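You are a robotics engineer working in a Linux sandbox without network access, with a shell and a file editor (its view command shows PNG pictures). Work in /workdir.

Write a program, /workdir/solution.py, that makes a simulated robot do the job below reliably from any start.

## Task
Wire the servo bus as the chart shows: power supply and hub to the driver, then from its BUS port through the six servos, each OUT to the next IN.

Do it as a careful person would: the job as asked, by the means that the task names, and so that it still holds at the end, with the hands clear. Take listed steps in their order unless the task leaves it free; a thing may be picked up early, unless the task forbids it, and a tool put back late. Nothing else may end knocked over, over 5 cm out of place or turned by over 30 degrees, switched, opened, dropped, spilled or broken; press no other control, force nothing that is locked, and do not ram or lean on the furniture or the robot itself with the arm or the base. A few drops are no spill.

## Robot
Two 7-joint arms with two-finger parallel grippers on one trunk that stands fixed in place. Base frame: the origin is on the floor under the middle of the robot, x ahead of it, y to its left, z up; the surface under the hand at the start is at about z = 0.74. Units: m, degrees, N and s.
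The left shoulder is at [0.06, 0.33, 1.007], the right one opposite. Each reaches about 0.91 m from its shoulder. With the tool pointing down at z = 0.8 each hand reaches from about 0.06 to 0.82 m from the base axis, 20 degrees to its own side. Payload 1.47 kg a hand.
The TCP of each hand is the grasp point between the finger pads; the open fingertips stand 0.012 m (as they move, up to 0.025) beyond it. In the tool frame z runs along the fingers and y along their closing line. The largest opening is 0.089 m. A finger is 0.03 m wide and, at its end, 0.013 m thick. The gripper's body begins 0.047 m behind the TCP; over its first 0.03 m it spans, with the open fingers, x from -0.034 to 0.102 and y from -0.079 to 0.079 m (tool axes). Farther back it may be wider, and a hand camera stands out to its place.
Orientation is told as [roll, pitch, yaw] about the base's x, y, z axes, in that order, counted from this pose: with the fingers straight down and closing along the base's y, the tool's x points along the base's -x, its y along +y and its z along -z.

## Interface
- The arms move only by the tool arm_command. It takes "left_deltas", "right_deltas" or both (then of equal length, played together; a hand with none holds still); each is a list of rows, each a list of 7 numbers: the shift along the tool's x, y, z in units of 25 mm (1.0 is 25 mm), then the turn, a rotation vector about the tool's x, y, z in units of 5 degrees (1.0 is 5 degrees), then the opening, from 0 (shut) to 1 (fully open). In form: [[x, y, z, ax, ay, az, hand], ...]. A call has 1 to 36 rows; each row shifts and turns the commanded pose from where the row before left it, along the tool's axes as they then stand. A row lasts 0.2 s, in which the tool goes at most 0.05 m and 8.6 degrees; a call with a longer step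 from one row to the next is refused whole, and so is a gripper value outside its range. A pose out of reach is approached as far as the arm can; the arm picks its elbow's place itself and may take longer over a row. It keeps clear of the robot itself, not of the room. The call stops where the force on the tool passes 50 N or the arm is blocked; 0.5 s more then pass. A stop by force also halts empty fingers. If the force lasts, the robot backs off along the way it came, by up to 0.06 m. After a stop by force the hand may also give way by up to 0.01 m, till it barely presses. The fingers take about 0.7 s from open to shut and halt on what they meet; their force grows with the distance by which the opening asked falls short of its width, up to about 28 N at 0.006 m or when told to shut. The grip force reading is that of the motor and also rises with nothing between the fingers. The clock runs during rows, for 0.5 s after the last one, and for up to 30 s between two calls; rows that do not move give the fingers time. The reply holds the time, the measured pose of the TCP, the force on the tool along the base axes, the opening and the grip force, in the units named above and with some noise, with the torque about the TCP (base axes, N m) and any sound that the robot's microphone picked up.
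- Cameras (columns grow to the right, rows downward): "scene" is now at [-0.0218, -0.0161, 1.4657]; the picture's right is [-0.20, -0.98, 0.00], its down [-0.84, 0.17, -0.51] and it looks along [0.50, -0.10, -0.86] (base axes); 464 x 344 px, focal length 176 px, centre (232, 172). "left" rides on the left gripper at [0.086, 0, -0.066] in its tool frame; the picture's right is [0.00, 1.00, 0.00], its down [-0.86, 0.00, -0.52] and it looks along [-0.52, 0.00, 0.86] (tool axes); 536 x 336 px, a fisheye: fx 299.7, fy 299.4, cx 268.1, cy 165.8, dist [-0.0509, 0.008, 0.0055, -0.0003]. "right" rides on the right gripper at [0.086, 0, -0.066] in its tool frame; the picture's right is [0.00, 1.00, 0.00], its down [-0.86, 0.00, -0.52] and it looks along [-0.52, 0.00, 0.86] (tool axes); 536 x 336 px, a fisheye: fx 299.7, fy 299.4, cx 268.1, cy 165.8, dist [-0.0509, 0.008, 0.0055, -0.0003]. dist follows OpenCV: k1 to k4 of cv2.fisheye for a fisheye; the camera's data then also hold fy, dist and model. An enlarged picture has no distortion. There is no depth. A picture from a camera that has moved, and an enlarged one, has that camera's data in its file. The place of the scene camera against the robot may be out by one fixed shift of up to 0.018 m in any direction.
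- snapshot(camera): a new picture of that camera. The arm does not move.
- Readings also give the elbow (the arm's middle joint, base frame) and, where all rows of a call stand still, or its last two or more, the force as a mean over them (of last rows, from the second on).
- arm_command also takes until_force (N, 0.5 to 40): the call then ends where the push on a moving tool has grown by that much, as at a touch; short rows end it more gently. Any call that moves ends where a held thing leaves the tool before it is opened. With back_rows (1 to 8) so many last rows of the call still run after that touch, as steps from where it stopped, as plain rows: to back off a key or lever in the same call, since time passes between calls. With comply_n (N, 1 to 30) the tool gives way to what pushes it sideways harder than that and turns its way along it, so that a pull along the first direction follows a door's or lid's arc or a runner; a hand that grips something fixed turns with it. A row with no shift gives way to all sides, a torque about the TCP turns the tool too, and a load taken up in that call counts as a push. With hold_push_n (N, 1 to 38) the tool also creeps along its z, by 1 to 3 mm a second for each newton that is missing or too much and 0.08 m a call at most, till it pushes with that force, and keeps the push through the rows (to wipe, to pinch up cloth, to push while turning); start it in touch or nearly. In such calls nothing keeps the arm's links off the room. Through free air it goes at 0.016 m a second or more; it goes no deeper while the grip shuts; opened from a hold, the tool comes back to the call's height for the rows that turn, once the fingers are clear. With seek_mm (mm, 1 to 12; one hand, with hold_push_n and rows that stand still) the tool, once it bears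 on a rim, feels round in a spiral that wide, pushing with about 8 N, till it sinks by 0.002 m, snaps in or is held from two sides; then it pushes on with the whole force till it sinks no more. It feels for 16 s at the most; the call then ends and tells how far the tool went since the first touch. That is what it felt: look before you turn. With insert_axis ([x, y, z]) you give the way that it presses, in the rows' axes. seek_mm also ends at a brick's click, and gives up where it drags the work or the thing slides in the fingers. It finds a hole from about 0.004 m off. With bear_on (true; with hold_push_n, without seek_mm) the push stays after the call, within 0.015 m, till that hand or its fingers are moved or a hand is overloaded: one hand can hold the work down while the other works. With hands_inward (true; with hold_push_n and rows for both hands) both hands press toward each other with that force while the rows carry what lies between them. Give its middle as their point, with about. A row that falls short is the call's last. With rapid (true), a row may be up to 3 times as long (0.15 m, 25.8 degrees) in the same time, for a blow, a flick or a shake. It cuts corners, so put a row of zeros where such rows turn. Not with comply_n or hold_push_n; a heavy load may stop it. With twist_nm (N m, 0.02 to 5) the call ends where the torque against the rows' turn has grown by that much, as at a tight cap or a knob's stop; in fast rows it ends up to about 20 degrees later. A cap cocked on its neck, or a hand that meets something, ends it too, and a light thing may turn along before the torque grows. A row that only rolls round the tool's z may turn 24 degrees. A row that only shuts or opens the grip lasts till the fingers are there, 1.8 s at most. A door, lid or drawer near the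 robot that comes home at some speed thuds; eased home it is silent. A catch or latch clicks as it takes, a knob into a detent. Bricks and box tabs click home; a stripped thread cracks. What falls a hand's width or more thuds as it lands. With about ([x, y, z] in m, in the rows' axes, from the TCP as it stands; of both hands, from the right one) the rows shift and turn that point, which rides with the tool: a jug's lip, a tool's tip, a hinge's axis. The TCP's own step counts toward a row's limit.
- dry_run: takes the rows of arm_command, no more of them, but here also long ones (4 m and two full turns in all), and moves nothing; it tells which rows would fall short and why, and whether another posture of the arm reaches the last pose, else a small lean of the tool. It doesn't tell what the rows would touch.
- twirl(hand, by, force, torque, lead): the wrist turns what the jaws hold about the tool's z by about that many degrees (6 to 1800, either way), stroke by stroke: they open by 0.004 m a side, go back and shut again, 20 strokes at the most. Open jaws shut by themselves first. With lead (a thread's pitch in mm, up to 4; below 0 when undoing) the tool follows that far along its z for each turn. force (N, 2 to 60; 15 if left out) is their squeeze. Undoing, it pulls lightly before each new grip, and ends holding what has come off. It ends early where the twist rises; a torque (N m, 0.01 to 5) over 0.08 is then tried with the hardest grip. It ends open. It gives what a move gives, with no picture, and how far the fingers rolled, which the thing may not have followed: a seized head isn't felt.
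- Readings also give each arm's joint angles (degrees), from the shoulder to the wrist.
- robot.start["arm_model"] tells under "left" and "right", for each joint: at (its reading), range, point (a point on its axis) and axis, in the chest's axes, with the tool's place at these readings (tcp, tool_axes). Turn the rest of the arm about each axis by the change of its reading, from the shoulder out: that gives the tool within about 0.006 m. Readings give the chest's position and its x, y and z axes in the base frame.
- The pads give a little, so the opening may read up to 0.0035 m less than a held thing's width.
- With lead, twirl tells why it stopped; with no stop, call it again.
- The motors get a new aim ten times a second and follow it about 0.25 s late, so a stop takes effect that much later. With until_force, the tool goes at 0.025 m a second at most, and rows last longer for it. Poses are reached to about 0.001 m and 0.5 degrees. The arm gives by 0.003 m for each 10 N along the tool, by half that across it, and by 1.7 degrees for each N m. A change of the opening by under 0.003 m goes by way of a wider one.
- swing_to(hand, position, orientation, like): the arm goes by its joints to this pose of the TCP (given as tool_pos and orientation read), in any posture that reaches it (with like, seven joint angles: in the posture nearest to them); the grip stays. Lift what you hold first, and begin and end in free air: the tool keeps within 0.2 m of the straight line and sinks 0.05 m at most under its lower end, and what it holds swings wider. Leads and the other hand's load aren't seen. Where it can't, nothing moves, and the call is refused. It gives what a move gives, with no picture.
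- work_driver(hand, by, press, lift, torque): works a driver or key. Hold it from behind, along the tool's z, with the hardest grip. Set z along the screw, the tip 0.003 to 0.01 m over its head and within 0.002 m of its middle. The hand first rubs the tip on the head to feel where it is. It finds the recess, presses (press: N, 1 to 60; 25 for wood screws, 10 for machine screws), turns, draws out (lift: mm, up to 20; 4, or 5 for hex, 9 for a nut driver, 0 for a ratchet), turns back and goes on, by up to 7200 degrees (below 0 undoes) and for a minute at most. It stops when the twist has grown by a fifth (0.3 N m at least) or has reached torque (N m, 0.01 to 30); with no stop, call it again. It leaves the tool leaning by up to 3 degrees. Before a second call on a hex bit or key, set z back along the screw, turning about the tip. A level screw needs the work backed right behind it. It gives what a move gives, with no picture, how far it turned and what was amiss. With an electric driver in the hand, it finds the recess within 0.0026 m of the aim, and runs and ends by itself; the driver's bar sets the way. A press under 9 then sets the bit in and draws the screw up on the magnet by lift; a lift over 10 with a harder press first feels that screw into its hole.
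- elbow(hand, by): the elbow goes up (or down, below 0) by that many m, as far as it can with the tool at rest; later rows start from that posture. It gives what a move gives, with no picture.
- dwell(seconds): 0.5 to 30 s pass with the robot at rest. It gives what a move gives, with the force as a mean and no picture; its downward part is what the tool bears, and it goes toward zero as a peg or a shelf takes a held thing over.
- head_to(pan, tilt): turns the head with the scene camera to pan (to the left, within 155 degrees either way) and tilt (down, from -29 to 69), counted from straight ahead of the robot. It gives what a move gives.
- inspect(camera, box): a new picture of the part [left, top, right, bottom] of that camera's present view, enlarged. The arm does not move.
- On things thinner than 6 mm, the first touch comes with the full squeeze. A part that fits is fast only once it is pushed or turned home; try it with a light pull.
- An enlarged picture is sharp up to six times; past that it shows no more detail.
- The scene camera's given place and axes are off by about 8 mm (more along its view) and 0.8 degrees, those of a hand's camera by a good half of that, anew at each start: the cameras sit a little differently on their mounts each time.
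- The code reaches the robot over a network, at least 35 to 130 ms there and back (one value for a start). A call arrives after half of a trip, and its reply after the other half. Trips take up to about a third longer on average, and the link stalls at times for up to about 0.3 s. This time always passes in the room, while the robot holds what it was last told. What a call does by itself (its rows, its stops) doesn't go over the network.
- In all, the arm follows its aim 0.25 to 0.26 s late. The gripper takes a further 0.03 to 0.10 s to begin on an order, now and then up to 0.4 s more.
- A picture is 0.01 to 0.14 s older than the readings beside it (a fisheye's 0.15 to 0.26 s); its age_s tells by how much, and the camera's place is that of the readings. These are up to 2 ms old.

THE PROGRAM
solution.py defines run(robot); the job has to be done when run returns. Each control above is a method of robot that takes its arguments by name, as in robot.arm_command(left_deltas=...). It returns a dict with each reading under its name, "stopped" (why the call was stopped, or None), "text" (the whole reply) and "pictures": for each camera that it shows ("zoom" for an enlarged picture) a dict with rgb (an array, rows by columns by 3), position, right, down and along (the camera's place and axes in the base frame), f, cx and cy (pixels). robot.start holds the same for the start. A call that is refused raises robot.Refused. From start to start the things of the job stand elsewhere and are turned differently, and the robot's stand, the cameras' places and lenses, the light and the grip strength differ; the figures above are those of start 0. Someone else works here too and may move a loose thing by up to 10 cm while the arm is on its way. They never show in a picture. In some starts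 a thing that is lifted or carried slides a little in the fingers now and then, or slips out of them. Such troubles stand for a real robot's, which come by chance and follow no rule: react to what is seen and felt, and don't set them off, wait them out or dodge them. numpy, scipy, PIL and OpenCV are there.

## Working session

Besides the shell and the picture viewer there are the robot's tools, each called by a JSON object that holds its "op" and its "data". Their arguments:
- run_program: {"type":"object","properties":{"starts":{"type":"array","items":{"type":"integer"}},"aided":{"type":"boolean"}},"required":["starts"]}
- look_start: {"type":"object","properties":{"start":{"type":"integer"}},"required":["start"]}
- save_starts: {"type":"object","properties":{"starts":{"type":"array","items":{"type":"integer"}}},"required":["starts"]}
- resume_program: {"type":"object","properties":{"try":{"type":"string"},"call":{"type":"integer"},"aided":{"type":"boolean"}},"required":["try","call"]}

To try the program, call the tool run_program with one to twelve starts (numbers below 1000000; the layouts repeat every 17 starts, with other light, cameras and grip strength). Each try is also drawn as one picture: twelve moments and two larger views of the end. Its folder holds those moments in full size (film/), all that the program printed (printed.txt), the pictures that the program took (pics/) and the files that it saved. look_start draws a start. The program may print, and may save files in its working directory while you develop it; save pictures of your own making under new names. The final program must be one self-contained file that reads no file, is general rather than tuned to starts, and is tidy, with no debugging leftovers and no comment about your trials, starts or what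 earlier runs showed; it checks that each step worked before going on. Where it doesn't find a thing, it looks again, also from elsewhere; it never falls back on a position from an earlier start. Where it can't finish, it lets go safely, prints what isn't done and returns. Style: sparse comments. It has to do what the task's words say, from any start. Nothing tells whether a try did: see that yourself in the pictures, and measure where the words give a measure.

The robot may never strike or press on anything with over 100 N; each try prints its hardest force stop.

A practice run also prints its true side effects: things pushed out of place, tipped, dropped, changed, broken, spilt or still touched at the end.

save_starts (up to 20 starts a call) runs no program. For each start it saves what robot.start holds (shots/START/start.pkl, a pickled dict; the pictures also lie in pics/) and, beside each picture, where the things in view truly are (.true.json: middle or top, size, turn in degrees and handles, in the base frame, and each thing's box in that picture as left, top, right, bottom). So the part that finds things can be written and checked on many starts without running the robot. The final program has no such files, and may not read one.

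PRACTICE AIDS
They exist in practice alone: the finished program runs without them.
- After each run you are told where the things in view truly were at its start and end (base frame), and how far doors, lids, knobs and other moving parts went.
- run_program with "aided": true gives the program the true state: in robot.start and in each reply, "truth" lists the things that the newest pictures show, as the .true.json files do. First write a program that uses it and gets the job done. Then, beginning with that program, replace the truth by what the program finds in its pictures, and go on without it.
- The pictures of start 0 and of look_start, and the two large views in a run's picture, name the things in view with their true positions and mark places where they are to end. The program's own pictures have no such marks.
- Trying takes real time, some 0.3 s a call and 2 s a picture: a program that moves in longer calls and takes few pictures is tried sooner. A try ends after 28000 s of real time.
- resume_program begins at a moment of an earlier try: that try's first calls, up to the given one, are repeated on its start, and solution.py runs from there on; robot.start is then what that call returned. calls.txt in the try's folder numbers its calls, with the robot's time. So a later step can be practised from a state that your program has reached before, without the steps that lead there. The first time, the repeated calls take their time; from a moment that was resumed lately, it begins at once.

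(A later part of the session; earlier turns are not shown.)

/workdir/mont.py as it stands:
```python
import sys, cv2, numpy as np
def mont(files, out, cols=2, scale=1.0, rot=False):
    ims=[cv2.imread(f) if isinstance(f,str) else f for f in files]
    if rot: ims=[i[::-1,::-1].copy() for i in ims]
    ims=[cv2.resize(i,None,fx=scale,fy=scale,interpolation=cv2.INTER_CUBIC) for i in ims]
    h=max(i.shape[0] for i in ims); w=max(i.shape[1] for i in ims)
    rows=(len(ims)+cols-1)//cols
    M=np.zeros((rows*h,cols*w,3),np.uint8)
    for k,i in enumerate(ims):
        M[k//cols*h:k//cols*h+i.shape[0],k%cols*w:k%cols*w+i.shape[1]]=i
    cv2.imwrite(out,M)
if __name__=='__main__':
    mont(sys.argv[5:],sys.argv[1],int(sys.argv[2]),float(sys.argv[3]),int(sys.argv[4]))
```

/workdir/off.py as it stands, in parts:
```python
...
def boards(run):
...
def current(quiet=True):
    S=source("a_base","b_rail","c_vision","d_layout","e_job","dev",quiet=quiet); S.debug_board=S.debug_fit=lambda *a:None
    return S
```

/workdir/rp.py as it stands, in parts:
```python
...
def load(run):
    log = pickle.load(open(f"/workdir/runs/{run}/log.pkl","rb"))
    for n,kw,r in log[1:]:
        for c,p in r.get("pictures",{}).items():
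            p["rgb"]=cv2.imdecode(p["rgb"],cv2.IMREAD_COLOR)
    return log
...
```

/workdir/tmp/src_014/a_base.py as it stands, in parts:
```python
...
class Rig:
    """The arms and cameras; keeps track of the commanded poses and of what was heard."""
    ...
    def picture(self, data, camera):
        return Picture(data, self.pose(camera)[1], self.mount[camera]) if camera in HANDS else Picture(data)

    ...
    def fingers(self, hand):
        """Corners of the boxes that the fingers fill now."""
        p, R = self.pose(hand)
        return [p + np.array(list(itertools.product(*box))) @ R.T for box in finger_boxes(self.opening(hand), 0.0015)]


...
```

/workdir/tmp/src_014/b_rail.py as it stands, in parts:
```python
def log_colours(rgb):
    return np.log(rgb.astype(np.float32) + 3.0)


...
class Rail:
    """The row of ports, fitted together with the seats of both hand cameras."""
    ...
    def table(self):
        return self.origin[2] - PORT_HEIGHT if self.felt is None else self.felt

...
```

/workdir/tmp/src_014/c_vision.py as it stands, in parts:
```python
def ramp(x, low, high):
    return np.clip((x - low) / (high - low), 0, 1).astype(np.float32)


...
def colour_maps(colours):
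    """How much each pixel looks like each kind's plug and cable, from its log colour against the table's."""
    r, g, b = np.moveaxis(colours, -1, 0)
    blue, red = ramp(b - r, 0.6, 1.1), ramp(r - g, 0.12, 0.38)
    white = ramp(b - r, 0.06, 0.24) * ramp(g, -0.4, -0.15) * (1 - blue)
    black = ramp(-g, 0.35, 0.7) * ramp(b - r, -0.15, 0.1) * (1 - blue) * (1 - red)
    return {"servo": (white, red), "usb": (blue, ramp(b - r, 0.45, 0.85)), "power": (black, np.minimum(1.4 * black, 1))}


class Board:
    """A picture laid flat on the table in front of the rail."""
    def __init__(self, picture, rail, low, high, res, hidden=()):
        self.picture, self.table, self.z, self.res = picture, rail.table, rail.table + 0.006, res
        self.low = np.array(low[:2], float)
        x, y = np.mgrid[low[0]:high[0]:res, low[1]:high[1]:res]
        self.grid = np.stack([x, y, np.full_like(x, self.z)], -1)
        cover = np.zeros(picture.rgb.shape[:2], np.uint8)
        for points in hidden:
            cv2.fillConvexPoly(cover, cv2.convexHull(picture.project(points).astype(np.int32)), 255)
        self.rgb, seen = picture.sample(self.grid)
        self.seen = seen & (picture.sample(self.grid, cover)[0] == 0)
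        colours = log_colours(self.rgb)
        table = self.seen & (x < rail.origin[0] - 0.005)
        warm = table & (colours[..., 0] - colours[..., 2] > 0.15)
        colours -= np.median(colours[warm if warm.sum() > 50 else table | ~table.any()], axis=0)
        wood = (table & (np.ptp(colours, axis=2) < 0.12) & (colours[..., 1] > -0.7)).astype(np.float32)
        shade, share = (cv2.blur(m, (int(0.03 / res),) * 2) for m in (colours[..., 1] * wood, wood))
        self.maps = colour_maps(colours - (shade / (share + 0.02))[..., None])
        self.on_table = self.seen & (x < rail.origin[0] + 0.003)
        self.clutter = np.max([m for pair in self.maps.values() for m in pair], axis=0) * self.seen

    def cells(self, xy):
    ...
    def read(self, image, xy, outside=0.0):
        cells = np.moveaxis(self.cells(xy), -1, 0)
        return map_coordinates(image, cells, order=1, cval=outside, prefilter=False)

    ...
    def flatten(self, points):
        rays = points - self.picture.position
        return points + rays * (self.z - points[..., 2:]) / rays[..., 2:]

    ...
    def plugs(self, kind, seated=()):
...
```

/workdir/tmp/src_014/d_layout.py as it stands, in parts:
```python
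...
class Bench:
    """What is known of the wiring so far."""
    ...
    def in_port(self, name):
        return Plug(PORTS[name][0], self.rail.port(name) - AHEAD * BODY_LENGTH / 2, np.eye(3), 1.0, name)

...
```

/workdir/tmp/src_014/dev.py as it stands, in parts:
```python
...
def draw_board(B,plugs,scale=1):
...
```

```bash
cd /workdir && sed -n 320,610p src/e_job.py; cat src/dev.py; cat mk.sh; cat off.py; cat ev2.sh
```

```text
        self.rig.shift(hand, -way * AHEAD, step=0.003, settle=3, until_force=25)

    def insert(self, hand, hold, name):
        """Brings the plug from before its port home, aiming by the port's rim."""
        rig, rail = self.rig, self.rail
        for attempt in range(3):
            hold, good, picture = self.check_hold(hand, hold)
            if not good:
                return False
            offset, sure = peak(rim_scores(picture, hold.kind, rail.port(name), 0.0035, 1e-4), 1e-4)
            note("rim", offset * 1000, sure)  #dbg
            port = rail.port(name) + (offset if sure > 0.45 else 0)
            p, R = hold.pose(port - 0.004 * AHEAD)
            rig.move(hand, p + 0.5 * (rig.aim[hand][0] - rig.pose(hand)[0]), R, step=0.004, settle=1, until_force=8)
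            if self.push_home(hand, hold, port, seek=attempt > 0) or attempt == 2 and self.stands_pull(hand, hold, port):
                return True
            self.back_out(hand, hold, port)
            rig.move(hand, *hold.pose(port - STAND_OFF * AHEAD), step=0.005, settle=3, until_force=8)
        return False

    def let_go(self, hand):
        self.rig.grip(hand, self.rig.opening(hand) + 0.004)

    def set_down(self, hand):
        rig = self.rig
        rig.move(hand, np.r_[rig.aim[hand][0][:2], self.rail.table + FINGER_REACH + 0.003], step=0.005, until_force=4)
        self.let_go(hand)

    def put_down(self, hand, hold, goal, height=HIGH_CARRY):
        rig = self.rig
        if rig.opening(hand) > 0.006 and not self.carry(hand, hold, goal, height) and rig.opening(hand) > 0.006:
            self.ease(hand)
            return self.set_down(hand)
        self.let_go(hand)

    def ease(self, hand):
        """Gives way to a cable that pulls at the hand."""
        rig = self.rig
        for _ in range(3):
            pull = rig.force(hand) * [1, 1, 0]
            p, R = rig.pose(hand)
            p = p + 0.012 * unit(pull)
            if np.linalg.norm(pull) < 1.5 or self.rail.clearance(p, R, rig.opening(hand)) < 0.012:
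                break
            note("EASE", pull)  #dbg
            rig.move(hand, p, R, step=0.005, settle=3, until_force=3)

    def withdraw(self, hand):
        """A little back and then straight up, so that no cable stays hooked on a finger."""
        rig, level = self.rig, self.rail.table + HOVER + 0.01
        p, R = rig.pose(hand)
        if p[2] < level - 0.015 and self.rail.clearance(p, R, rig.opening(hand)) < 0.01:
            rig.move(hand, p - 0.003 * AHEAD, step=0.003, settle=1)
        for _ in range(4):
            p = rig.aim[hand][0]
            if p[2] > level - 0.015 or rig.move(hand, np.r_[p[:2], level], step=0.005, until_force=4):
                break
            if rig.state["stopped"]:
                note("HOOKED")  #dbg
                self.ease(hand)
                if rig.pose(hand)[0][2] > self.rail.table + PORT_HEIGHT + FINGER_REACH + 0.01:
                    rig.grip(hand, 0.008)

    def tow(self, view, plug):
        """Pinches the plug's cable where there is room and draws the plug clear along the table."""
        rig, rail = self.rig, self.rail
        for piece, pull in view.towing_moves(plug)[:8]:
            for rewind, hand, pitch in itertools.product((False, True), self.hands_for(piece.p[1]), (0, -10)):
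                p, R = grasp_pose(piece, pitch, rail.table)
                lifted = p + 0.003 * UP
                stops = [(np.r_[p[:2], rail.table + 0.075], R), (p, R), (lifted + np.r_[pull, 0], R)]
                if (max(rig.stretch(hand, *s) for s in stops) > FULL_STRETCH or min(rail.clearance(*s, 0.016) for s in stops) < 0.001
                        or not self.ready(hand, stops, rewind)):
                    continue
                note("=== tow", plug.p * 1000, plug.yaw, "at", piece.p * 1000, piece.yaw, "by", pull * 1000)  #dbg
                self.bench.tried.append(piece)
                rig.width[hand] = 0.016
                self.go(hand, *stops[0], settle=0)
                rig.move(hand, p - 0.002 * UP, R, step=0.004, until_force=3)
                if rig.pose(hand)[0][2] - p[2] < 0.005:
                    rig.grip(hand, 0.0)
                    if 0.001 < rig.opening(hand) < 0.009 and not rig.follow({hand: [(lifted, R), stops[-1]]}, step=0.005, until_force=3):
                        rig.shift(hand, 0.015 * unit(lifted - rig.aim[hand][0]), step=0.005, until_force=3)
                    rig.grip(hand, 0.014)
                self.withdraw(hand)
                return True
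        return False

    def bring(self, view, plug, goal):
        """Takes the plug to a spot or into a port. One that cannot be taken is towed clear instead."""
        bench, tries = self.bench, self.bench.tries(plug)
        note("=== plug", plug.p * 1000, plug.yaw, "->", goal.port or goal.p * 1000, "trapped", view.trapped(plug), "tries", tries)  #dbg
        towing = tries % 3 != 2 if view.trapped(plug) else tries % 2
        if not (towing and self.tow(view, plug)):
            plan = None if bench.blocked(plug) else self.plan(plug, goal)
            if plan:
                self.pick_and_place(view, plug, goal, *plan)
            elif not towing:
                self.tow(view, plug)
        bench.tried.append(plug)

    def pick_and_place(self, view, plug, goal, hand, pitch):
        hold = self.take(hand, view, plug, pitch)
        if not hold: note("FAIL take")  #dbg
        if hold and not goal.port:
            way = np.linspace(plug.p, goal.p, 20)
            self.put_down(hand, hold, goal, LOW_CARRY if view.board.read(view.wired, way, 1.0).min() > 0.03 else HIGH_CARRY)
        elif hold and self.carry(hand, hold, goal) and self.insert(hand, hold, goal.port):
            self.bench.seated.add(goal.port)
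            self.let_go(hand)
        elif hold:
            note("FAIL insert")  #dbg
            self.put_down(hand, hold, view.free_spot(plug))
        self.withdraw(hand)

    # Checking the plugs in their ports

    def look_at_seats(self, names):
        """The plug that sits in each of one device's ports, None for an empty port."""
        rig, rail, found = self.rig, self.rail, {}
        middle = np.mean([rail.port(n) for n in names], 0)
        for hand, pitch in itertools.product(self.hands_for(middle[1]), (0, -10, -20)):
            pose = (np.r_[middle[0] - 0.04, middle[1], rail.table + HOVER + 0.005], tool_axes(0, pitch, 0))
            if len(found) == len(names) or rig.stretch(hand, *pose) > FULL_STRETCH or not self.ready(hand, [pose], True):
                continue
            rig.width[hand] = FULL_OPEN
            self.go(hand, *pose, settle=4)
            picture = rig.zoom(hand, middle - 0.015 * AHEAD, int(50 + 1800 * abs(rail.port(names[0])[1] - middle[1])))
            for name in set(names) - set(found):
                plug = plug_in_port(picture, self.bench.in_port(name))
                rim = peak(rim_scores(picture, PORTS[name][0], rail.port(name), 0.002, 1e-4), 1e-4)[1]
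                if plug:
                    plug.p = picture.at_height(picture.project(plug.point(0.011)), rail.port(name)[2]) - 0.011 * plug.R[:, 0]
                if plug and plug.score > 0.65 or rim > 0.5:
                    found[name] = plug if plug and plug.score > 0.65 else None
                note("seat", name, *(((self.bench.in_port(name).p - plug.p) * 1000, "yaw", plug.yaw, "tilt", plug.tilt, "score", plug.score) if plug else ()), "rim", rim)  #dbg
                debug_fit(picture, plug or self.bench.in_port(name), name)  #dbg
        return {n: found.get(n, self.bench.in_port(n)) for n in names}

    def grip_seated(self, plug):
        """Grips a plug in its port, the further back the more it sits askew."""
        place = Plug(plug.kind, plug.point(-0.018 * abs(plug.R[1, 0])), euler(0, 0, plug.yaw))
        plan = self.plan(place, self.before_port(plug.port))
        if not plan:
            return None, None
        hand, pitch = plan
        self.rig.width[hand] = BODIES[plug.kind][0] + 0.005
        p, R = grasp_pose(place, pitch, plug.p[2] - 0.002)
        self.go(hand, np.r_[p[:2], self.rail.table + HOVER], R)
        hold = self.come_down(hand, p, R, 0.003) and self.clasp(hand, Plug(plug.kind, plug.p, place.R))
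        if not hold:
            self.withdraw(hand)
        return hand, hold

    def lay_aside(self, hand, hold, name):
        plug = self.bench.in_port(name)
        self.bench.seated.discard(name)
        aside = 0.0 if any(name == link[0] for link in LINKS) else -0.03
        self.put_down(hand, hold, Plug(plug.kind, np.r_[plug.p[:2] + [-0.14, aside], self.rail.table + 0.006], plug.R))
        self.withdraw(hand)

    def reseat(self, plug):
        note("=== reseat", plug.port)  #dbg
        port = self.rail.port(plug.port)
        hand, hold = self.grip_seated(plug)
        if not hold:
            return
        out = np.clip(self.depth(hand, hold, port), 0.001, 0.006)
        self.rig.move(hand, *hold.pose(port + (NOSES[plug.kind][0] - out) * AHEAD), step=0.001, until_force=10)
        if not (self.push_home(hand, hold, port, seek=False) or self.stands_pull(hand, hold, port)):
            self.back_out(hand, hold, port)
            if not self.insert(hand, hold, plug.port):
                return self.lay_aside(hand, hold, plug.port)
        self.let_go(hand)
        self.withdraw(hand)
        self.bench.tested.add(plug.port)

    def check_seats(self):
        """Looks at every plug that was seated; pushes loose ones home, and forgets those that are gone."""
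        bench = self.bench
        if self.rig.heard("pop", self.sounds_known):
            bench.tested.clear()
        self.sounds_known = len(self.rig.sounds)
        groups = {tuple(n for n in self.rail.group(name) if n in bench.seated) for name in bench.seated}
        for names in sorted(groups, key=lambda g: -PORTS[g[0]][1]):
            for _ in range(3):
                plugs = self.look_at_seats(names)
                bench.seated -= {n for n in names if not plugs[n]}
                loose = [p for p in plugs.values() if p and not bench.home(p)]
                for plug in loose:
                    self.reseat(plug)
                names = [p.port for p in loose if p.port in bench.seated]
                if not names:
                    break

    # Wiring

    def confirm(self, link):
        """Follows the cable from one of the link's ports to the other. A plug of the wrong lead is pulled out again."""
        bench, against = self.bench, 0
        after = LINKS[min(LINKS.index(link) + 1, len(LINKS) - 1)]
        for y, back in (((bench.middle(link) + 2 * bench.middle(after)) / 3, 0), (bench.middle(link) + 0.06, 0.02), (bench.middle(link) - 0.06, -0.03)):
            self.view = self.survey(link, y, back)
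            if self.view.joined(link):
                return True
            against += any(p.mate and p.doubt < 0.3 for p in map(self.view.fixed.get, link))
        note("=== unconfirmed", link, against)  #dbg
        return against < 2

    def step(self, link, shuffling):
        """One move toward wiring this link."""
        bench = self.bench
        view, self.view = self.view or self.survey(link), None
        lead = view.lead_for(link)
        inside = [p for p in view.intruders(link, lead or ()) if bench.tries(p) < 3 and (lead or p.kind != kind_of(link))] if shuffling else []
        if inside:
            _, plug, spot = min((view.clearing_move(p, link, inside) for p in inside), key=lambda move: move[0])
            return self.bring(view, plug, spot)
        for aside in (0.06, -0.12, 0.28, -0.36, 0.52, -0.6, 0.76):
            y = bench.middle(link) + aside
            if not lead and bench.middle(LINKS[-1]) - 0.13 < y < bench.middle(LINKS[0]) + 0.2:
                view = self.survey(link, y, 0.04)
                lead = view.lead_for(link)
        if not lead:
            return self.check_seats()
        if len(lead) == 1:
            return self.bring(view, lead[0], self.before_port(next(n for n in link if n not in bench.seated)))
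        stuck = [p for p in lead if view.trapped(p)]
        if stuck and shuffling:
            return self.bring(view, stuck[0], view.free_spot(stuck[0]))
        first = view.first_plug(lead, link)
        if not first and shuffling:
            return self.bring(view, lead[1], view.staging_spot(lead[1], link))
        plug, name = first or (lead[0], link[0])
        self.bring(view, plug, self.before_port(name))

    def wire(self, link):
        bench = self.bench
        for move in range(24):
            missing = [n for n in link if n not in bench.seated]
            self.step(link, shuffling=move < 12)
            if self.rig.heard("pop", self.sounds_known):
                self.check_seats()
            if link in bench.wired():
                if self.confirm(link):
                    return
                self.view = None
                hand, hold = self.grip_seated(bench.in_port(missing[0]))
                if hold:
                    self.back_out(hand, hold, self.rail.port(missing[0]))
                    self.lay_aside(hand, hold, missing[0])
        raise Trouble(f"{link[0]} to {link[1]} could not be plugged in")

    def wire_all(self):
        for _ in range(len(LINKS) + 6):
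            todo = [link for link in LINKS if link not in self.bench.wired()]
            if not todo:
                self.check_seats()
                if len(self.bench.wired()) == len(LINKS):
                    return
            else:
                if LINKS[LINKS.index(todo[0]):] != todo:
                    self.view = None
                self.wire(todo[0])

    def finish(self):
        """Lets go of whatever is held and takes both hands away."""
        for hand in sorted(HANDS, key=lambda h: h != self.active) if self.rail else ():
            if self.rig.width[hand] == 0:
                self.let_go(hand)
            self.withdraw(hand)
            self.park(hand)


def run(robot):
    job = Job(robot)
    try:
        job.find_rail()
        job.wire_all()
    except (Trouble, robot.Refused) as trouble:
        print(f"Stopped: {trouble}.")
    job.finish()
    for link in LINKS:
        if not job.bench or link not in job.bench.wired():
            print(f"Not wired: {link[0]} to {link[1]}.")


import pickle as _pickle, time as _time, traceback as _tb
_T0 = [_time.time()]
_ROB = [None]
def note(*a):
    def f(x):
        if isinstance(x, (float, np.floating)): return f"{x:.4g}"
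        if isinstance(x, (np.ndarray, list, tuple)): return "[" + " ".join(f(y) for y in x) + "]"
        return str(x)
    r = _ROB[0]
    print(f"#{r.n if r else 0}/p{r.np if r else 0} {_time.time() - _T0[0]:.0f}s", *[f(x) for x in a], flush=True)
def draw_board(B,plugs,scale=1):
    im=np.ascontiguousarray(B.rgb[...,::-1]).copy(); im[~B.seen]//=3
    im=cv2.resize(im,None,fx=scale,fy=scale,interpolation=cv2.INTER_CUBIC)
    P=lambda xy:((B.cells(xy)[...,::-1]+0.5)*scale*16).astype(np.int32)
    for p in plugs:
        pts=np.array([[.011,.0065,0],[.02,0,0],[.011,-.0065,0],[-.011,-.0065,0],[-.011,.0065,0]])
        cv2.polylines(im,[P(B.flatten(p.p+pts@p.R.T))],True,(0,255,0) if p.mate else (255,0,255),1,cv2.LINE_AA,4)
        if p.path is not None and (p.side>0 or not p.mate): [cv2.circle(im,tuple(int(c) for c in q),10,(255,255,0),-1,cv2.LINE_AA,4) for q in P(p.path)[::2]]
    im=im[::-1,::-1].copy()
    for p in plugs:
        u,v=np.array(im.shape[1::-1])-P(B.flatten(p.p))//16
        cv2.putText(im,f"{p.score*100:.0f}",(int(u)+8,int(v)),0,0.35,(0,0,0),1,cv2.LINE_AA)
    return im
def draw_fit(pic,plug,im=None,col=(0,255,0)):
    im=np.ascontiguousarray(pic.rgb[...,::-1]).copy() if im is None else im
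    pts,n,_=plug.outline(pic); uv=pic.project(plug.p+pts@plug.R.T)
    for (u,v),k in zip(uv,n): cv2.circle(im,(int(u*16),int(v*16)),20,col,-1,cv2.LINE_AA,4)
    return im
def _save(tag, im):
    r = _ROB[0]; cv2.imwrite(f"d{r.n if r else 0:04d}_{tag}.jpg", im, [cv2.IMWRITE_JPEG_QUALITY, 90])
def debug_board(view):
    im = draw_board(view.board, list(view.fixed.values()) + view.loose)
    im[(abs(view.wired - 0.008) < 0.0005)[::-1, ::-1]] = (0, 200, 255)
    _save("board", im)
_FITS = []
def debug_fit(picture, plug, name=""):
    _FITS.append((_ROB[0].n if _ROB[0] else 0, picture.position, picture.axes, plug.kind, plug.p, plug.R, plug.score, name))
    _save(name.replace(" ", "") + ("seat" if name else "fit"), draw_fit(picture, plug)[::-1, ::-1])
class _Recorder:
    def __init__(self, robot):
        self._r, self.start, self.Refused, self.log, self.n, self.np = robot, robot.start, robot.Refused, [], 0, 0
        self.log.append(("start", {}, robot.start))
    def __getattr__(self, name):
        def call(**kw):
            try:
                r = getattr(self._r, name)(**kw)
            except self.Refused as e:
                self.log.append((name, kw, {"refused": str(e)})); note("REFUSED", name, str(e)); raise
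            self.n += 1
            s = dict(r); s["pictures"] = {}
            for c, p in r["pictures"].items():
                self.np += 1
                s["pictures"][c] = dict(p, rgb=cv2.imencode(".png", p["rgb"])[1])
            self.log.append((name, kw, s))
            return r
        return call
_run = run
def run(robot):
    rec = _Recorder(robot); _ROB[0] = rec; _T0[0] = _time.time()
    try:
        _run(rec)
    except Exception:
        print("CRASH"); print(_tb.format_exc())
    finally:
        _pickle.dump(rec.log, open("log.pkl", "wb"))
        _pickle.dump(_FITS, open("fits.pkl", "wb"))
        print(" " * 3000)
./build.sh src/a_base.py src/b_rail.py src/c_vision.py src/d_layout.py src/e_job.py
"""offline: rebuild rail + boards of a run with the run's own code, for use with the present sources"""
import sys,pickle,os
from rp import *
def boards(run):
    f=f"/workdir/tmp/boards_{run}.pkl"
    if os.path.exists(f): return pickle.load(open(f,"rb"))
    g={"__name__":"sol"}
    src=open(f"/workdir/runs/{run}/solution.py").read()
    exec(compile(src[:src.index("import pickle as _pickle")],"sol","exec"),g)
    log=load(run); R=Replay(log); out=[]
    g["note"]=g["debug_fit"]=g["debug_board"]=g["print"]=lambda *a,**k:None
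    job=g["Job"](R); job.find_rail(); rail=job.rail
    info=dict(origin=rail.origin,yaw=rail.yaw,slack=rail.slack,felt=rail.felt,mount=job.rig.mount,start=R.start)
    k=0; seated=[]; last=None
    lines=open(f"/workdir/runs/{run}/printed.txt").read().split("\n"); snaps={}
    for l in lines:
        if "=== plug" in l: last=l.split("-> ")[1].split(" upon")[0].split(" trapped")[0]
        if "heard: snap" in l: snaps[int(l[1:].split("/")[0])]=last
    for n,kw,r in log[1:]:
        if "refused" in r: continue
        k+=1
        if k in snaps: seated.append(snaps[k])
        if "left_tool_pos" in r: st=r
        if n=="snapshot" and kw["camera"]!="scene": out.append((k,kw["camera"],r["pictures"][kw["camera"]],{a:b for a,b in st.items() if a!="pictures"},list(seated)))
    pickle.dump((info,out),open(f,"wb")); return info,out
def survey(S,info,item,link=None,earlier=()):
    class Rob: start=info["start"]
    rig=S.Rig(Rob); rig.mount=info["mount"]; k,hand,data,st,seated=item; rig.state=st
    rail=S.Rail(rig,info["origin"]); rail.yaw,rail.slack,rail.felt=info["yaw"],info["slack"],info["felt"]
    bench=S.Bench(rail); bench.seated=set(n for n in seated if n in S.PORTS)
    link=link or next((l for l in S.LINKS if l not in bench.wired()),S.LINKS[-1]); i=S.LINKS.index(link)
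    pic=rig.picture(data,hand); y=pic.position[1]; face=rail.origin[0]
    B=S.Board(pic,rail,[face-0.36,y-0.27],[face+0.03,y+0.27],0.001,rig.fingers(hand))
    return S.Survey(bench,B,S.LINKS[max(i-1,0):i+2],earlier),link
def current(quiet=True):
    S=source("a_base","b_rail","c_vision","d_layout","e_job","dev",quiet=quiet); S.debug_board=S.debug_fit=lambda *a:None
    return S
#!/bin/bash
# ev2.sh run : only the unusual events
./ev.sh $1 ${2:-110} | sed 's/ RW//g' | awk '/SNAP$/ && /plug/ && !/tries|trapped/ {n++; next} /plug .*-> \[/ && !/tries|trapped/ {m++; last=$0; next} {if(last!="" && /FAIL|LAND/) print last; last=""; if($0!="") print} END{print "plain snaps", n, "plain moves", m}'
```

```bash
cd /workdir && ./ev2.sh 014_start12 | head -40; cat fm.py; cat ev.sh; ls runs | tr '\n' ' '; df -h /workdir | tail -1
```

```text
#105 plug [238 67] -90 -> supply OUT
#108 FAIL take
#111 plug [241 65] -90 -> supply OUT tries 1
#112 tow [241 65] -90 at [241 103] 89 by [128 162]
#120 plug [278 188] 98 -> supply OUT
#123 FAIL take
#126 plug [241 65] -90 -> supply OUT tries 2
#129 FAIL take
#132 plug [237 65] -90 -> supply OUT tries 3
#133 tow [237 65] -90 at [238 111] 86 by [132 162]
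#141 plug [240 64] -90 -> supply OUT tries 4
#144 FAIL take
#147 plug [240 66] -90 -> supply OUT tries 5
#148 tow [240 66] -90 at [243 119] 78 by [129 149]
#156 plug [240 65] -90 -> supply OUT tries 6
#159 FAIL take
#162 plug [239 65] -90 -> supply OUT tries 7
#163 tow [239 65] -90 at [243 130] 82 by [130 126]
#171 plug [238 66] -90 -> supply OUT tries 8
#174 FAIL take
#177 plug [239 65] -90 -> supply OUT tries 9
#178 tow [239 65] -90 at [248 138] 74 by [130 102]
#186 plug [240 68] -90 -> supply OUT tries 10
#189 FAIL take
#192 plug [239 66] -90 -> supply OUT tries 11
#193 tow [239 66] -90 at [251 146] 70 by [130 89]
#201 plug [242 67] -90 -> supply OUT tries 12
#204 FAIL take
#207 plug [241 66] -90 -> supply OUT tries 13
#208 tow [241 66] -90 at [250 147] 82 by [128 89]
#216 plug [242 65] -90 -> supply OUT tries 14
#219 FAIL take
#222 plug [237 65] -90 -> supply OUT tries 15
#223 tow [237 65] -90 at [238 111] 86 by [132 162]
#231 plug [239 67] -90 -> supply OUT tries 16
#234 FAIL take
#237 plug [239 64] -90 -> supply OUT tries 17
#238 tow [239 64] -90 at [239 102] 88 by [130 151]
#246 plug [242 67] -90 -> supply OUT tries 18
#249 FAIL take
"""fm.py scale cols run:n[:kind] ... : montage of chosen debug pictures"""
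import sys,glob,cv2,numpy as np,os
from mont import mont
sc,cols=float(sys.argv[1]),int(sys.argv[2]); ims=[]
for a in sys.argv[3:]:
    run,n=a.split(":")[:2]; kind=(a.split(":")+["*"])[2]
    for n in n.split(","):
        for f in sorted(glob.glob(f"runs/{run}/d{int(n):04d}_{kind}.jpg")):
            im=cv2.imread(f)
            im=im[:390,60:480] if "board" in f else cv2.resize(im,(380,380),interpolation=cv2.INTER_AREA)
            im=cv2.resize(im,None,fx=sc,fy=sc,interpolation=cv2.INTER_AREA if sc<1 else cv2.INTER_CUBIC)
            cv2.putText(im,run.split("start")[1]+":"+n,(4,im.shape[0]-6),0,0.6,(0,255,255),2); ims.append(im)
mont(ims,"tmp/m.jpg",cols)
#!/bin/bash
# ev.sh run : event summary
grep -E "===|FAIL|heard|Stopped|Not wired|CRASH|Error|REFUSED|rewound|sought|Trace|File|EASE|HOOKED|pulled|LAND" runs/$1/printed.txt | sed -E 's/\/p[0-9]+ [0-9]+s//; s/([0-9]{2,})\.[0-9]+/\1/g; s/ 74[0-9]\]/]/g; s/([0-9]\.[0-9])[0-9]+/\1/g; s/ trapped False//; s/ tries 0//; s/=== //; s/rewound ([a-z]+ -?1).*/rewound \1/' | cut -c1-${2:-130} | awk '/heard: snap/{printf " SNAP"; next} /rewound/{printf " RW"; next} {printf "\n%s",$0}'; echo
002_start0 003_start0 004_start0 005_start0 006_start0 007_start0 007_start1 007_start4 008_start0 009_start0 010_start0 011_start0 011_start1 011_start2 011_start4 012_start1 012_start2 012_start3 012_start4 012_start5 012_start6 013_start1 014_start10 014_start11 014_start12 014_start13 014_start14 014_start15 014_start16 014_start2 014_start3 014_start7 014_start8 014_start9 /dev/vda        252G  3.1G   79G   4% /
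```

```bash
cd /workdir && ls runs/014_start12/*board* | tr '\n' ' '; cat rp.py; cat build.sh
```

```text
runs/014_start12/d0049_board.jpg runs/014_start12/d0062_board.jpg runs/014_start12/d0075_board.jpg runs/014_start12/d0088_board.jpg runs/014_start12/d0105_board.jpg runs/014_start12/d0111_board.jpg runs/014_start12/d0120_board.jpg runs/014_start12/d0126_board.jpg runs/014_start12/d0132_board.jpg runs/014_start12/d0141_board.jpg runs/014_start12/d0147_board.jpg runs/014_start12/d0156_board.jpg runs/014_start12/d0162_board.jpg runs/014_start12/d0171_board.jpg runs/014_start12/d0177_board.jpg runs/014_start12/d0186_board.jpg runs/014_start12/d0192_board.jpg runs/014_start12/d0201_board.jpg runs/014_start12/d0207_board.jpg runs/014_start12/d0216_board.jpg runs/014_start12/d0222_board.jpg runs/014_start12/d0231_board.jpg runs/014_start12/d0237_board.jpg runs/014_start12/d0246_board.jpg """offline helpers: load logs, source"""
import pickle, cv2, numpy as np, sys
def load(run):
    log = pickle.load(open(f"/workdir/runs/{run}/log.pkl","rb"))
    for n,kw,r in log[1:]:
        for c,p in r.get("pictures",{}).items():
            p["rgb"]=cv2.imdecode(p["rgb"],cv2.IMREAD_COLOR)
    return log
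def source(*parts, quiet=False):
    g={"__name__":"sol"}
    src="".join(open(f"/workdir/src/{p}.py").read() for p in parts)
    open("/workdir/tmp/_sol.py","w").write(src)
    exec(compile(src,"/workdir/tmp/_sol.py","exec"),g)
    def f(x):
        if isinstance(x,(float,np.floating)): return f"{x:.4g}"
        if isinstance(x,(np.ndarray,list,tuple)): return "["+" ".join(f(y) for y in x)+"]"
        return str(x)
    g["note"]=(lambda *a:None) if quiet else (lambda *a:print(*[f(x) for x in a]))
    class NS:
        def __getattr__(s,k): return g[k]
        def __setattr__(s,k,v): g[k]=v
    return NS()
class Replay:
    class Refused(Exception): pass
    def __init__(s,log): s.log=log; s.start=log[0][2]; s.i=0
    def __getattr__(s,name):
        def call(**kw):
            s.i+=1; n,k,r=s.log[s.i]
            assert n==name,(s.i,n,name)
            if "refused" in r: raise s.Refused(r["refused"])
            return r
        return call
#!/bin/bash
# usage: build.sh parts...   (dev build)
cd /workdir; cat "$@" src/dev.py > solution.py; python3 -c "import ast;ast.parse(open('solution.py').read())"
```

```bash
cd /workdir && python3 fm.py 1.2 3 014_start12:49,105,111:board 014_start10:64:board 014_start15:94:board 014_start14:140:board
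```

```text
(no output)
```

View /workdir/tmp/m.jpg

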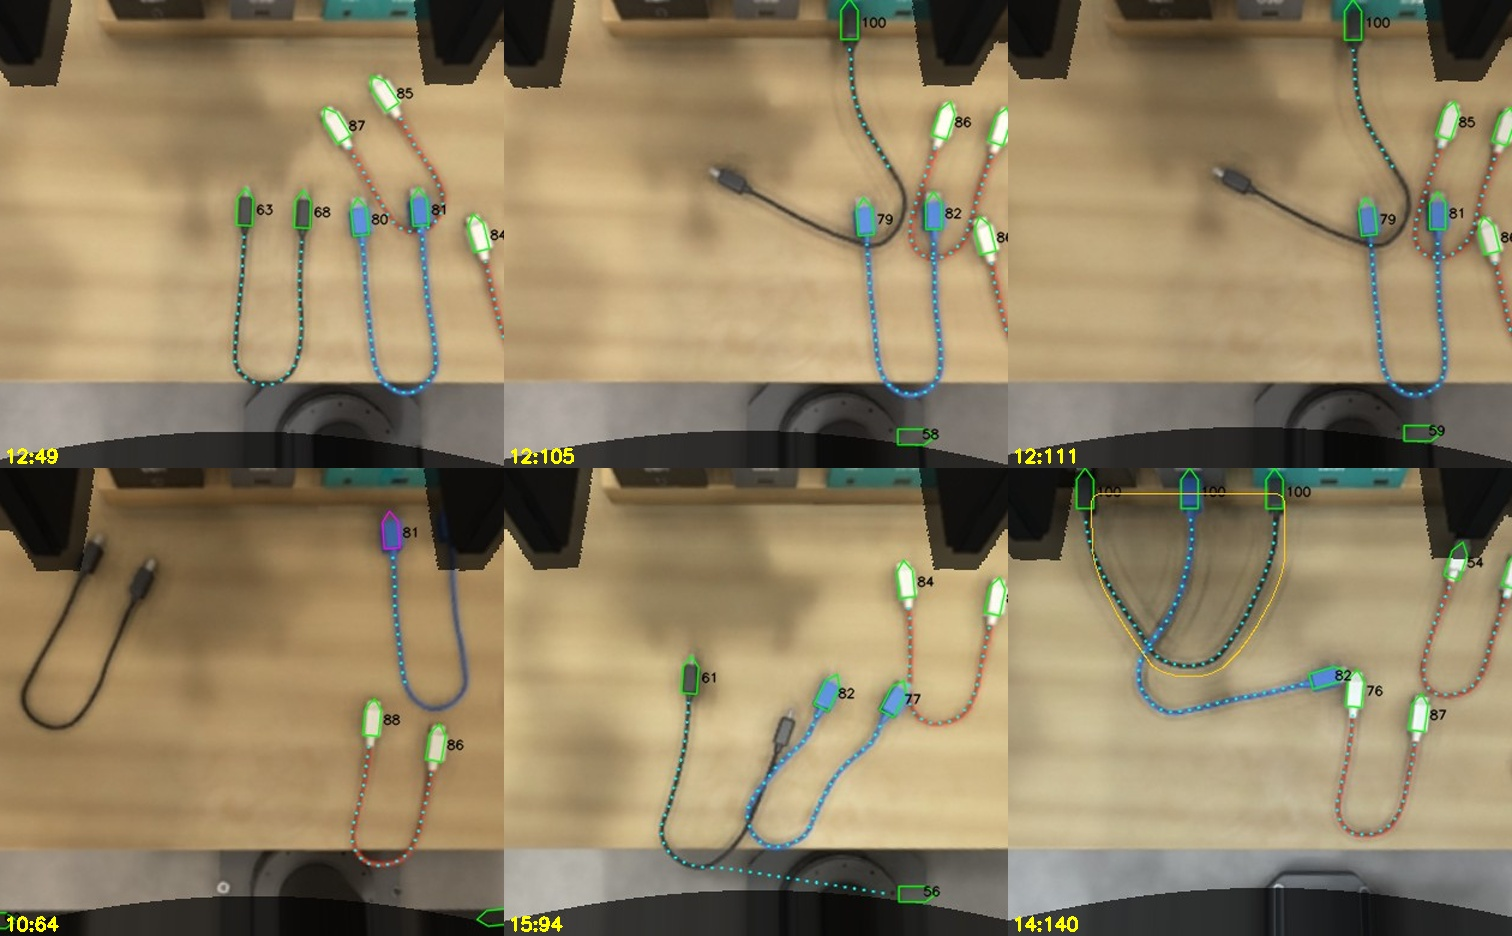

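```bash
cd /workdir && cat > t15.py <<'EOF'
from off import *
import glob
S=current()
runs=sorted(os.path.basename(r) for r in glob.glob("runs/014_*"))+[f"012_start{k}" for k in (1,4,5,6)]
out=[]
for run in runs:
    info,items=boards(run)
    for item in items[1:]:
        k,hand,data,st,seated=item
        if "supply OUT" in seated and "driver DC" in seated: break
        out.append((run,info,item))
pickle.dump(out,open("tmp/black_boards.pkl","wb")); print(len(out))
EOF
time python3 t15.py
```

```text
95
real	1m18.464s
user	1m16.863s
sys	0m1.530s
```

```bash
cd /workdir && cat > t16.py <<'EOF'
from off import *
S=current()
data=pickle.load(open("tmp/black_boards.pkl","rb"))
def board(info,item):
    class Rob: start=info["start"]
    rig=S.Rig(Rob); rig.mount=info["mount"]; k,hand,d,st,seated=item; rig.state=st
    rail=S.Rail(rig,info["origin"]); rail.yaw,rail.slack,rail.felt=info["yaw"],info["slack"],info["felt"]
    pic=rig.picture(d,hand); y=pic.position[1]; face=rail.origin[0]
    bench=S.Bench(rail); bench.seated=set(n for n in seated if n in S.PORTS)
    return S.Board(pic,rail,[face-0.36,y-0.27],[face+0.03,y+0.27],0.001,rig.fingers(hand)),bench
if __name__=="__main__":
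  seen=set()
  for run,info,item in data:
    if run in seen: continue
    seen.add(run)
    B,bench=board(info,item); face=info["origin"][0]
    col=S.log_colours(B.rgb); x=B.grid[...,0]
    tab=B.seen&(x>face-0.27)&(x<face-0.02); med=np.median(col[tab],0); c=col-med
    floor=B.seen&(x<face-0.31)
    warm=((c[...,2]-c[...,0])<0.2)&B.seen
    prof=warm.sum(1)/np.maximum(B.seen.sum(1),1)
    edge=x[np.argmax(prof>0.5),0]-face
    sh=tab&(c[...,1]<-0.3)&(np.ptp(c,axis=2)<0.15)
    s=f"{run[4:]:8} tab {np.exp(med).round()} floor b-r {np.percentile((c[...,2]-c[...,0])[floor],[2,50]).round(2)} edge {edge*1000:.0f} shade g {np.percentile(c[sh][:,1],1).round(2) if sh.sum() else 0} b-r {np.percentile((c[...,2]-c[...,0])[sh],[50,99]).round(2) if sh.sum() else 0}"
    for p in [p for p in B.plugs("power") if p.p[0]>face-0.28][:2]:
        pts=p.p+np.array([[a,b,0.0065] for a in np.linspace(-.007,.007,8) for b in (-.003,0,.003)])@p.R.T
        v=np.array([B.read(c[...,i],B.flatten(pts)).mean() for i in range(3)])
        s+=f" | {p.score:.2f} g {v[1]:.2f} b-r {v[2]-v[0]:.2f} r-g {v[0]-v[1]:.2f}"
    print(s)
EOF
python3 t16.py
```

```text
start10  tab [171. 141.  98.] floor b-r [0.25 0.36] edge -289 shade g -1.340000033378601 b-r [-0.04  0.11] | 0.67 g -1.12 b-r 0.38 r-g -0.11 | 0.54 g -1.07 b-r 0.37 r-g -0.12
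start11  tab [162. 147. 114.] floor b-r [0.31 0.34] edge -288 shade g -1.5199999809265137 b-r [-0.01  0.14] | 0.78 g -1.04 b-r 0.40 r-g -0.12 | 0.77 g -1.00 b-r 0.39 r-g -0.11
start12  tab [193. 166. 123.] floor b-r [0.33 0.36] edge -289 shade g -1.0299999713897705 b-r [-0.04  0.15] | 0.68 g -0.67 b-r 0.42 r-g -0.13 | 0.63 g -0.69 b-r 0.41 r-g -0.13
start13  tab [189. 160. 115.] floor b-r [0.3  0.35] edge -289 shade g -1.159999966621399 b-r [-0.04  0.11] | 0.68 g -1.09 b-r 0.40 r-g -0.12 | 0.62 g -0.96 b-r 0.38 r-g -0.12
start14  tab [178. 162. 129.] floor b-r [0.32 0.35] edge -289 shade g -1.2999999523162842 b-r [0.01 0.14] | 0.76 g -1.02 b-r 0.41 r-g -0.14 | 0.71 g -0.97 b-r 0.40 r-g -0.14
start15  tab [209. 186. 138.] floor b-r [0.3  0.35] edge -289 shade g -1.2599999904632568 b-r [-0.02  0.14] | 0.65 g -0.96 b-r 0.38 r-g -0.11 | 0.65 g -1.07 b-r 0.39 r-g -0.11
start16  tab [220. 193. 147.] floor b-r [0.31 0.36] edge -288 shade g -1.149999976158142 b-r [0.01 0.14] | 0.69 g -0.97 b-r 0.41 r-g -0.12 | 0.64 g -0.86 b-r 0.40 r-g -0.12
start2   tab [168. 146. 113.] floor b-r [0.3  0.36] edge -288 shade g -1.1799999475479126 b-r [-0.03  0.12] | 0.70 g -0.74 b-r 0.36 r-g -0.12 | 0.62 g -0.94 b-r 0.40 r-g -0.13
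start3   tab [181. 159. 118.] floor b-r [0.33 0.36] edge -288 shade g -1.1200000047683716 b-r [-0.02  0.13] | 0.71 g -1.06 b-r 0.41 r-g -0.13 | 0.63 g -0.89 b-r 0.40 r-g -0.12
start7   tab [181. 151. 109.] floor b-r [0.32 0.36] edge -289 shade g -1.3799999952316284 b-r [-0.01  0.13] | 0.66 g -0.96 b-r 0.39 r-g -0.11 | 0.53 g -0.89 b-r 0.35 r-g -0.10
start8   tab [167. 145. 110.] floor b-r [0.25 0.35] edge -288 shade g -1.0299999713897705 b-r [0.01 0.14] | 0.67 g -0.91 b-r 0.39 r-g -0.12 | 0.66 g -0.91 b-r 0.39 r-g -0.12
start9   tab [155. 131. 101.] floor b-r [0.29 0.36] edge -288 shade g -1.3200000524520874 b-r [-0.02  0.14] | 0.79 g -1.00 b-r 0.40 r-g -0.11 | 0.79 g -0.99 b-r 0.40 r-g -0.12
start1   tab [183. 164. 131.] floor b-r [0.32 0.35] edge -288 shade g -1.0700000524520874 b-r [0.   0.15] | 0.69 g -0.75 b-r 0.42 r-g -0.13 | 0.60 g -0.77 b-r 0.42 r-g -0.13
start4   tab [175. 150. 115.] floor b-r [0.31 0.35] edge -288 shade g -1.350000023841858 b-r [-0.02  0.14] | 0.73 g -1.13 b-r 0.37 r-g -0.11 | 0.72 g -1.02 b-r 0.40 r-g -0.12
start5   tab [195. 166. 117.] floor b-r [0.31 0.36] edge -289 shade g -1.159999966621399 b-r [-0.01  0.14] | 0.60 g -0.97 b-r 0.39 r-g -0.12 | 0.55 g -0.93 b-r 0.40 r-g -0.12
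start6   tab [201. 184. 146.] floor b-r [0.3  0.35] edge -288 shade g -1.1200000047683716 b-r [-0.02  0.13] | 0.73 g -1.04 b-r 0.37 r-g -0.11 | 0.73 g -0.98 b-r 0.34 r-g -0.10
```

```bash
cd /workdir && python3 - <<'EOF'
import re
p='src/c_vision.py'; s=open(p).read()
s=s.replace('''    black = ramp(-g, 0.35, 0.7) * ramp(b - r, -0.15, 0.1) * (1 - blue) * (1 - red)
    return {"servo": (white, red), "usb": (blue, ramp(b - r, 0.45, 0.85)), "power": (black, np.minimum(1.4 * black, 1))}
''','''    black = ramp(-g, 0.25, 0.5) * ramp(b - r, 0.08, 0.26) * (1 - blue) * (1 - red)
    dark = ramp(-g, 0.35, 0.7) * ramp(b - r, -0.15, 0.1) * (1 - blue) * (1 - red)
    return {"servo": (white, red), "usb": (blue, ramp(b - r, 0.45, 0.85)), "power": (black, np.minimum(1.4 * dark, 1))}
''')
s=s.replace('''        self.on_table = self.seen & (x < rail.origin[0] + 0.003)
        self.clutter = np.max([m for pair in self.maps.values() for m in pair], axis=0) * self.seen
''','''        self.edge = x[np.argmax(wood.sum(1) > 0.3 * table.sum(1)), 0]
        self.on_table = self.seen & (x > self.edge) & (x < rail.origin[0] + 0.003)
        self.clutter = np.max([x < self.edge] + [m for pair in self.maps.values() for m in pair], axis=0) * self.seen
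        self.maps["power"] = [m * (x > self.edge) for m in self.maps["power"]]
''')
open(p,'w').write(s)
EOF
cat > t17.py <<'EOF'
from t16 import *
for run,info,item in data:
    B,bench=board(info,item); face=info["origin"][0]
    ps=B.plugs("power",[bench.in_port(n) for n in bench.seated])
    miss=2-sum(n in bench.seated for n in ("supply OUT","driver DC"))
    print(run[4:],item[0],"edge %.0f"%((B.edge-face)*1000),miss,[f"{p.score:.2f}{'r' if p.reverse else ''}" for p in ps], "" if len(ps)==miss else [((p.p-info['origin'])[:2]*1000).round().tolist() for p in ps])
EOF
python3 t17.py | awk '{printf "%s ; ", $0} NR%2==0{print ""}'
```

```text
start10 49 edge -288 2 ['0.60'] [[-63.0, 205.0]] ; start10 64 edge -288 2 ['0.59', '0.53']  ; 
start10 154 edge -289 2 ['0.61', '0.51']  ; start10 172 edge -289 1 ['0.64']  ; 
start11 49 edge -287 2 ['0.70', '0.68']  ; start11 64 edge -287 2 ['0.75', '0.68']  ; 
start11 77 edge -287 2 ['0.75', '0.72']  ; start11 95 edge -287 1 ['0.75']  ; 
start12 49 edge -288 2 ['0.80', '0.78']  ; start12 62 edge -288 2 ['0.75', '0.75']  ; 
start12 75 edge -288 2 ['0.78', '0.76']  ; start12 88 edge -288 2 ['0.79', '0.76']  ; 
start12 105 edge -288 1 ['0.71']  ; start12 111 edge -289 1 ['0.68']  ; 
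start12 120 edge -289 1 ['0.67']  ; start12 126 edge -288 1 ['0.68']  ; 
start12 132 edge -289 1 ['0.68']  ; start12 141 edge -288 1 ['0.70']  ; 
start12 147 edge -289 1 ['0.67']  ; start12 156 edge -289 1 ['0.68']  ; 
start12 162 edge -289 1 ['0.68']  ; start12 171 edge -289 1 ['0.70']  ; 
start12 177 edge -289 1 ['0.69']  ; start12 186 edge -289 1 ['0.72']  ; 
start12 192 edge -289 1 ['0.66']  ; start12 201 edge -289 1 ['0.69']  ; 
start12 207 edge -289 1 ['0.65']  ; start12 216 edge -288 1 ['0.66']  ; 
start12 222 edge -289 1 ['0.68']  ; start12 231 edge -288 1 ['0.72']  ; 
start12 237 edge -289 1 ['0.68']  ; start12 246 edge -289 1 ['0.72']  ; 
start13 49 edge -288 2 ['0.67', '0.63']  ; start13 62 edge -288 2 ['0.69', '0.64']  ; 
start13 75 edge -288 2 ['0.69', '0.61']  ; start13 93 edge -288 1 ['0.71']  ; 
start14 49 edge -288 2 ['0.79', '0.74']  ; start14 62 edge -288 2 ['0.80', '0.75']  ; 
start14 75 edge -288 2 ['0.80', '0.74']  ; start14 92 edge -288 1 ['0.80']  ; 
start15 49 edge -288 2 ['0.76', '0.75']  ; start15 64 edge -288 2 ['0.74', '0.73']  ; 
start15 79 edge -288 2 ['0.76', '0.76']  ; start15 94 edge -288 2 ['0.73', '0.65']  ; 
start15 100 edge -288 2 ['0.73', '0.66']  ; start15 117 edge -288 1 ['0.76']  ; 
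start16 49 edge -287 2 ['0.80', '0.67']  ; start16 62 edge -287 2 ['0.77', '0.67']  ; 
start16 77 edge -287 2 ['0.77', '0.69']  ; start16 90 edge -287 2 ['0.75', '0.69']  ; 
start16 107 edge -287 1 ['0.71']  ; start2 49 edge -287 2 ['0.76', '0.70']  ; 
start2 64 edge -287 2 ['0.77', '0.70']  ; start2 79 edge -287 2 ['0.74', '0.68']  ; 
start2 93 edge -287 2 ['0.75', '0.69']  ; start2 109 edge -287 2 ['0.71', '0.69']  ; 
start2 127 edge -287 1 ['0.76']  ; start3 49 edge -288 2 ['0.70', '0.67']  ; 
start3 62 edge -288 2 ['0.70', '0.67']  ; start3 77 edge -288 2 ['0.72', '0.70']  ; 
start3 95 edge -287 2 ['0.68', '0.67']  ; start3 108 edge -287 2 ['0.71', '0.70']  ; 
start3 121 edge -288 2 ['0.71', '0.69']  ; start3 139 edge -288 1 ['0.73']  ; 
start7 49 edge -288 2 ['0.68'] [[-33.0, 227.0]] ; start7 64 edge -288 2 ['0.67', '0.51']  ; 
start7 79 edge -288 2 ['0.72', '0.63']  ; start7 92 edge -288 2 ['0.67', '0.60']  ; 
start7 110 edge -288 1 ['0.73']  ; start8 49 edge -287 2 ['0.72', '0.67']  ; 
start8 62 edge -288 2 ['0.72', '0.67']  ; start8 75 edge -287 2 ['0.73', '0.67']  ; 
start8 92 edge -288 1 ['0.69']  ; start9 49 edge -288 2 ['0.75', '0.74']  ; 
start9 62 edge -288 2 ['0.74', '0.74']  ; start9 77 edge -288 2 ['0.76', '0.73']  ; 
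start9 94 edge -288 1 ['0.74']  ; start1 49 edge -288 2 ['0.73', '0.70']  ; 
start1 62 edge -288 2 ['0.76', '0.69']  ; start1 77 edge -288 2 ['0.77', '0.69']  ; 
start1 80 edge -289 2 ['0.77', '0.68', '0.61'] [[-148.0, 73.0], [-156.0, 26.0], [-34.0, 441.0]] ; start1 98 edge -288 1 ['0.77']  ; 
start4 51 edge -287 2 ['0.73', '0.73']  ; start4 65 edge -287 2 ['0.74', '0.73']  ; 
start4 78 edge -287 2 ['0.77', '0.74']  ; start4 93 edge -287 2 ['0.75', '0.73']  ; 
start4 109 edge -287 1 ['0.74']  ; start5 49 edge -288 2 ['0.70', '0.68']  ; 
start5 62 edge -288 2 ['0.73', '0.72']  ; start5 77 edge -287 2 ['0.69', '0.68']  ; 
start5 97 edge -288 1 ['0.68']  ; start6 49 edge -288 2 ['0.69', '0.65']  ; 
start6 64 edge -287 2 ['0.69', '0.65']  ; start6 79 edge -287 2 ['0.67', '0.65']  ; 
start6 96 edge -288 1 ['0.74']  ; 
```

```bash
cd /workdir && cat > t18.py <<'EOF'
from t16 import *
from mont import mont
ims=[]
want=[("014_start10",154),("014_start7",64),("012_start1",80),("014_start13",75)]
for run,info,item in data:
    if (run,item[0]) not in want: continue
    B,bench=board(info,item)
    ps=B.plugs("power",[bench.in_port(n) for n in bench.seated])
    im=S.draw_board(B,ps)
    m=cv2.cvtColor((B.maps["power"][0]*B.on_table*255).astype(np.uint8)[::-1,::-1],cv2.COLOR_GRAY2BGR)
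    ims+=[im[:330],m[:330]]
mont(ims,"tmp/m.jpg",2)
EOF
python3 t18.py
```

```text
(no output)
```

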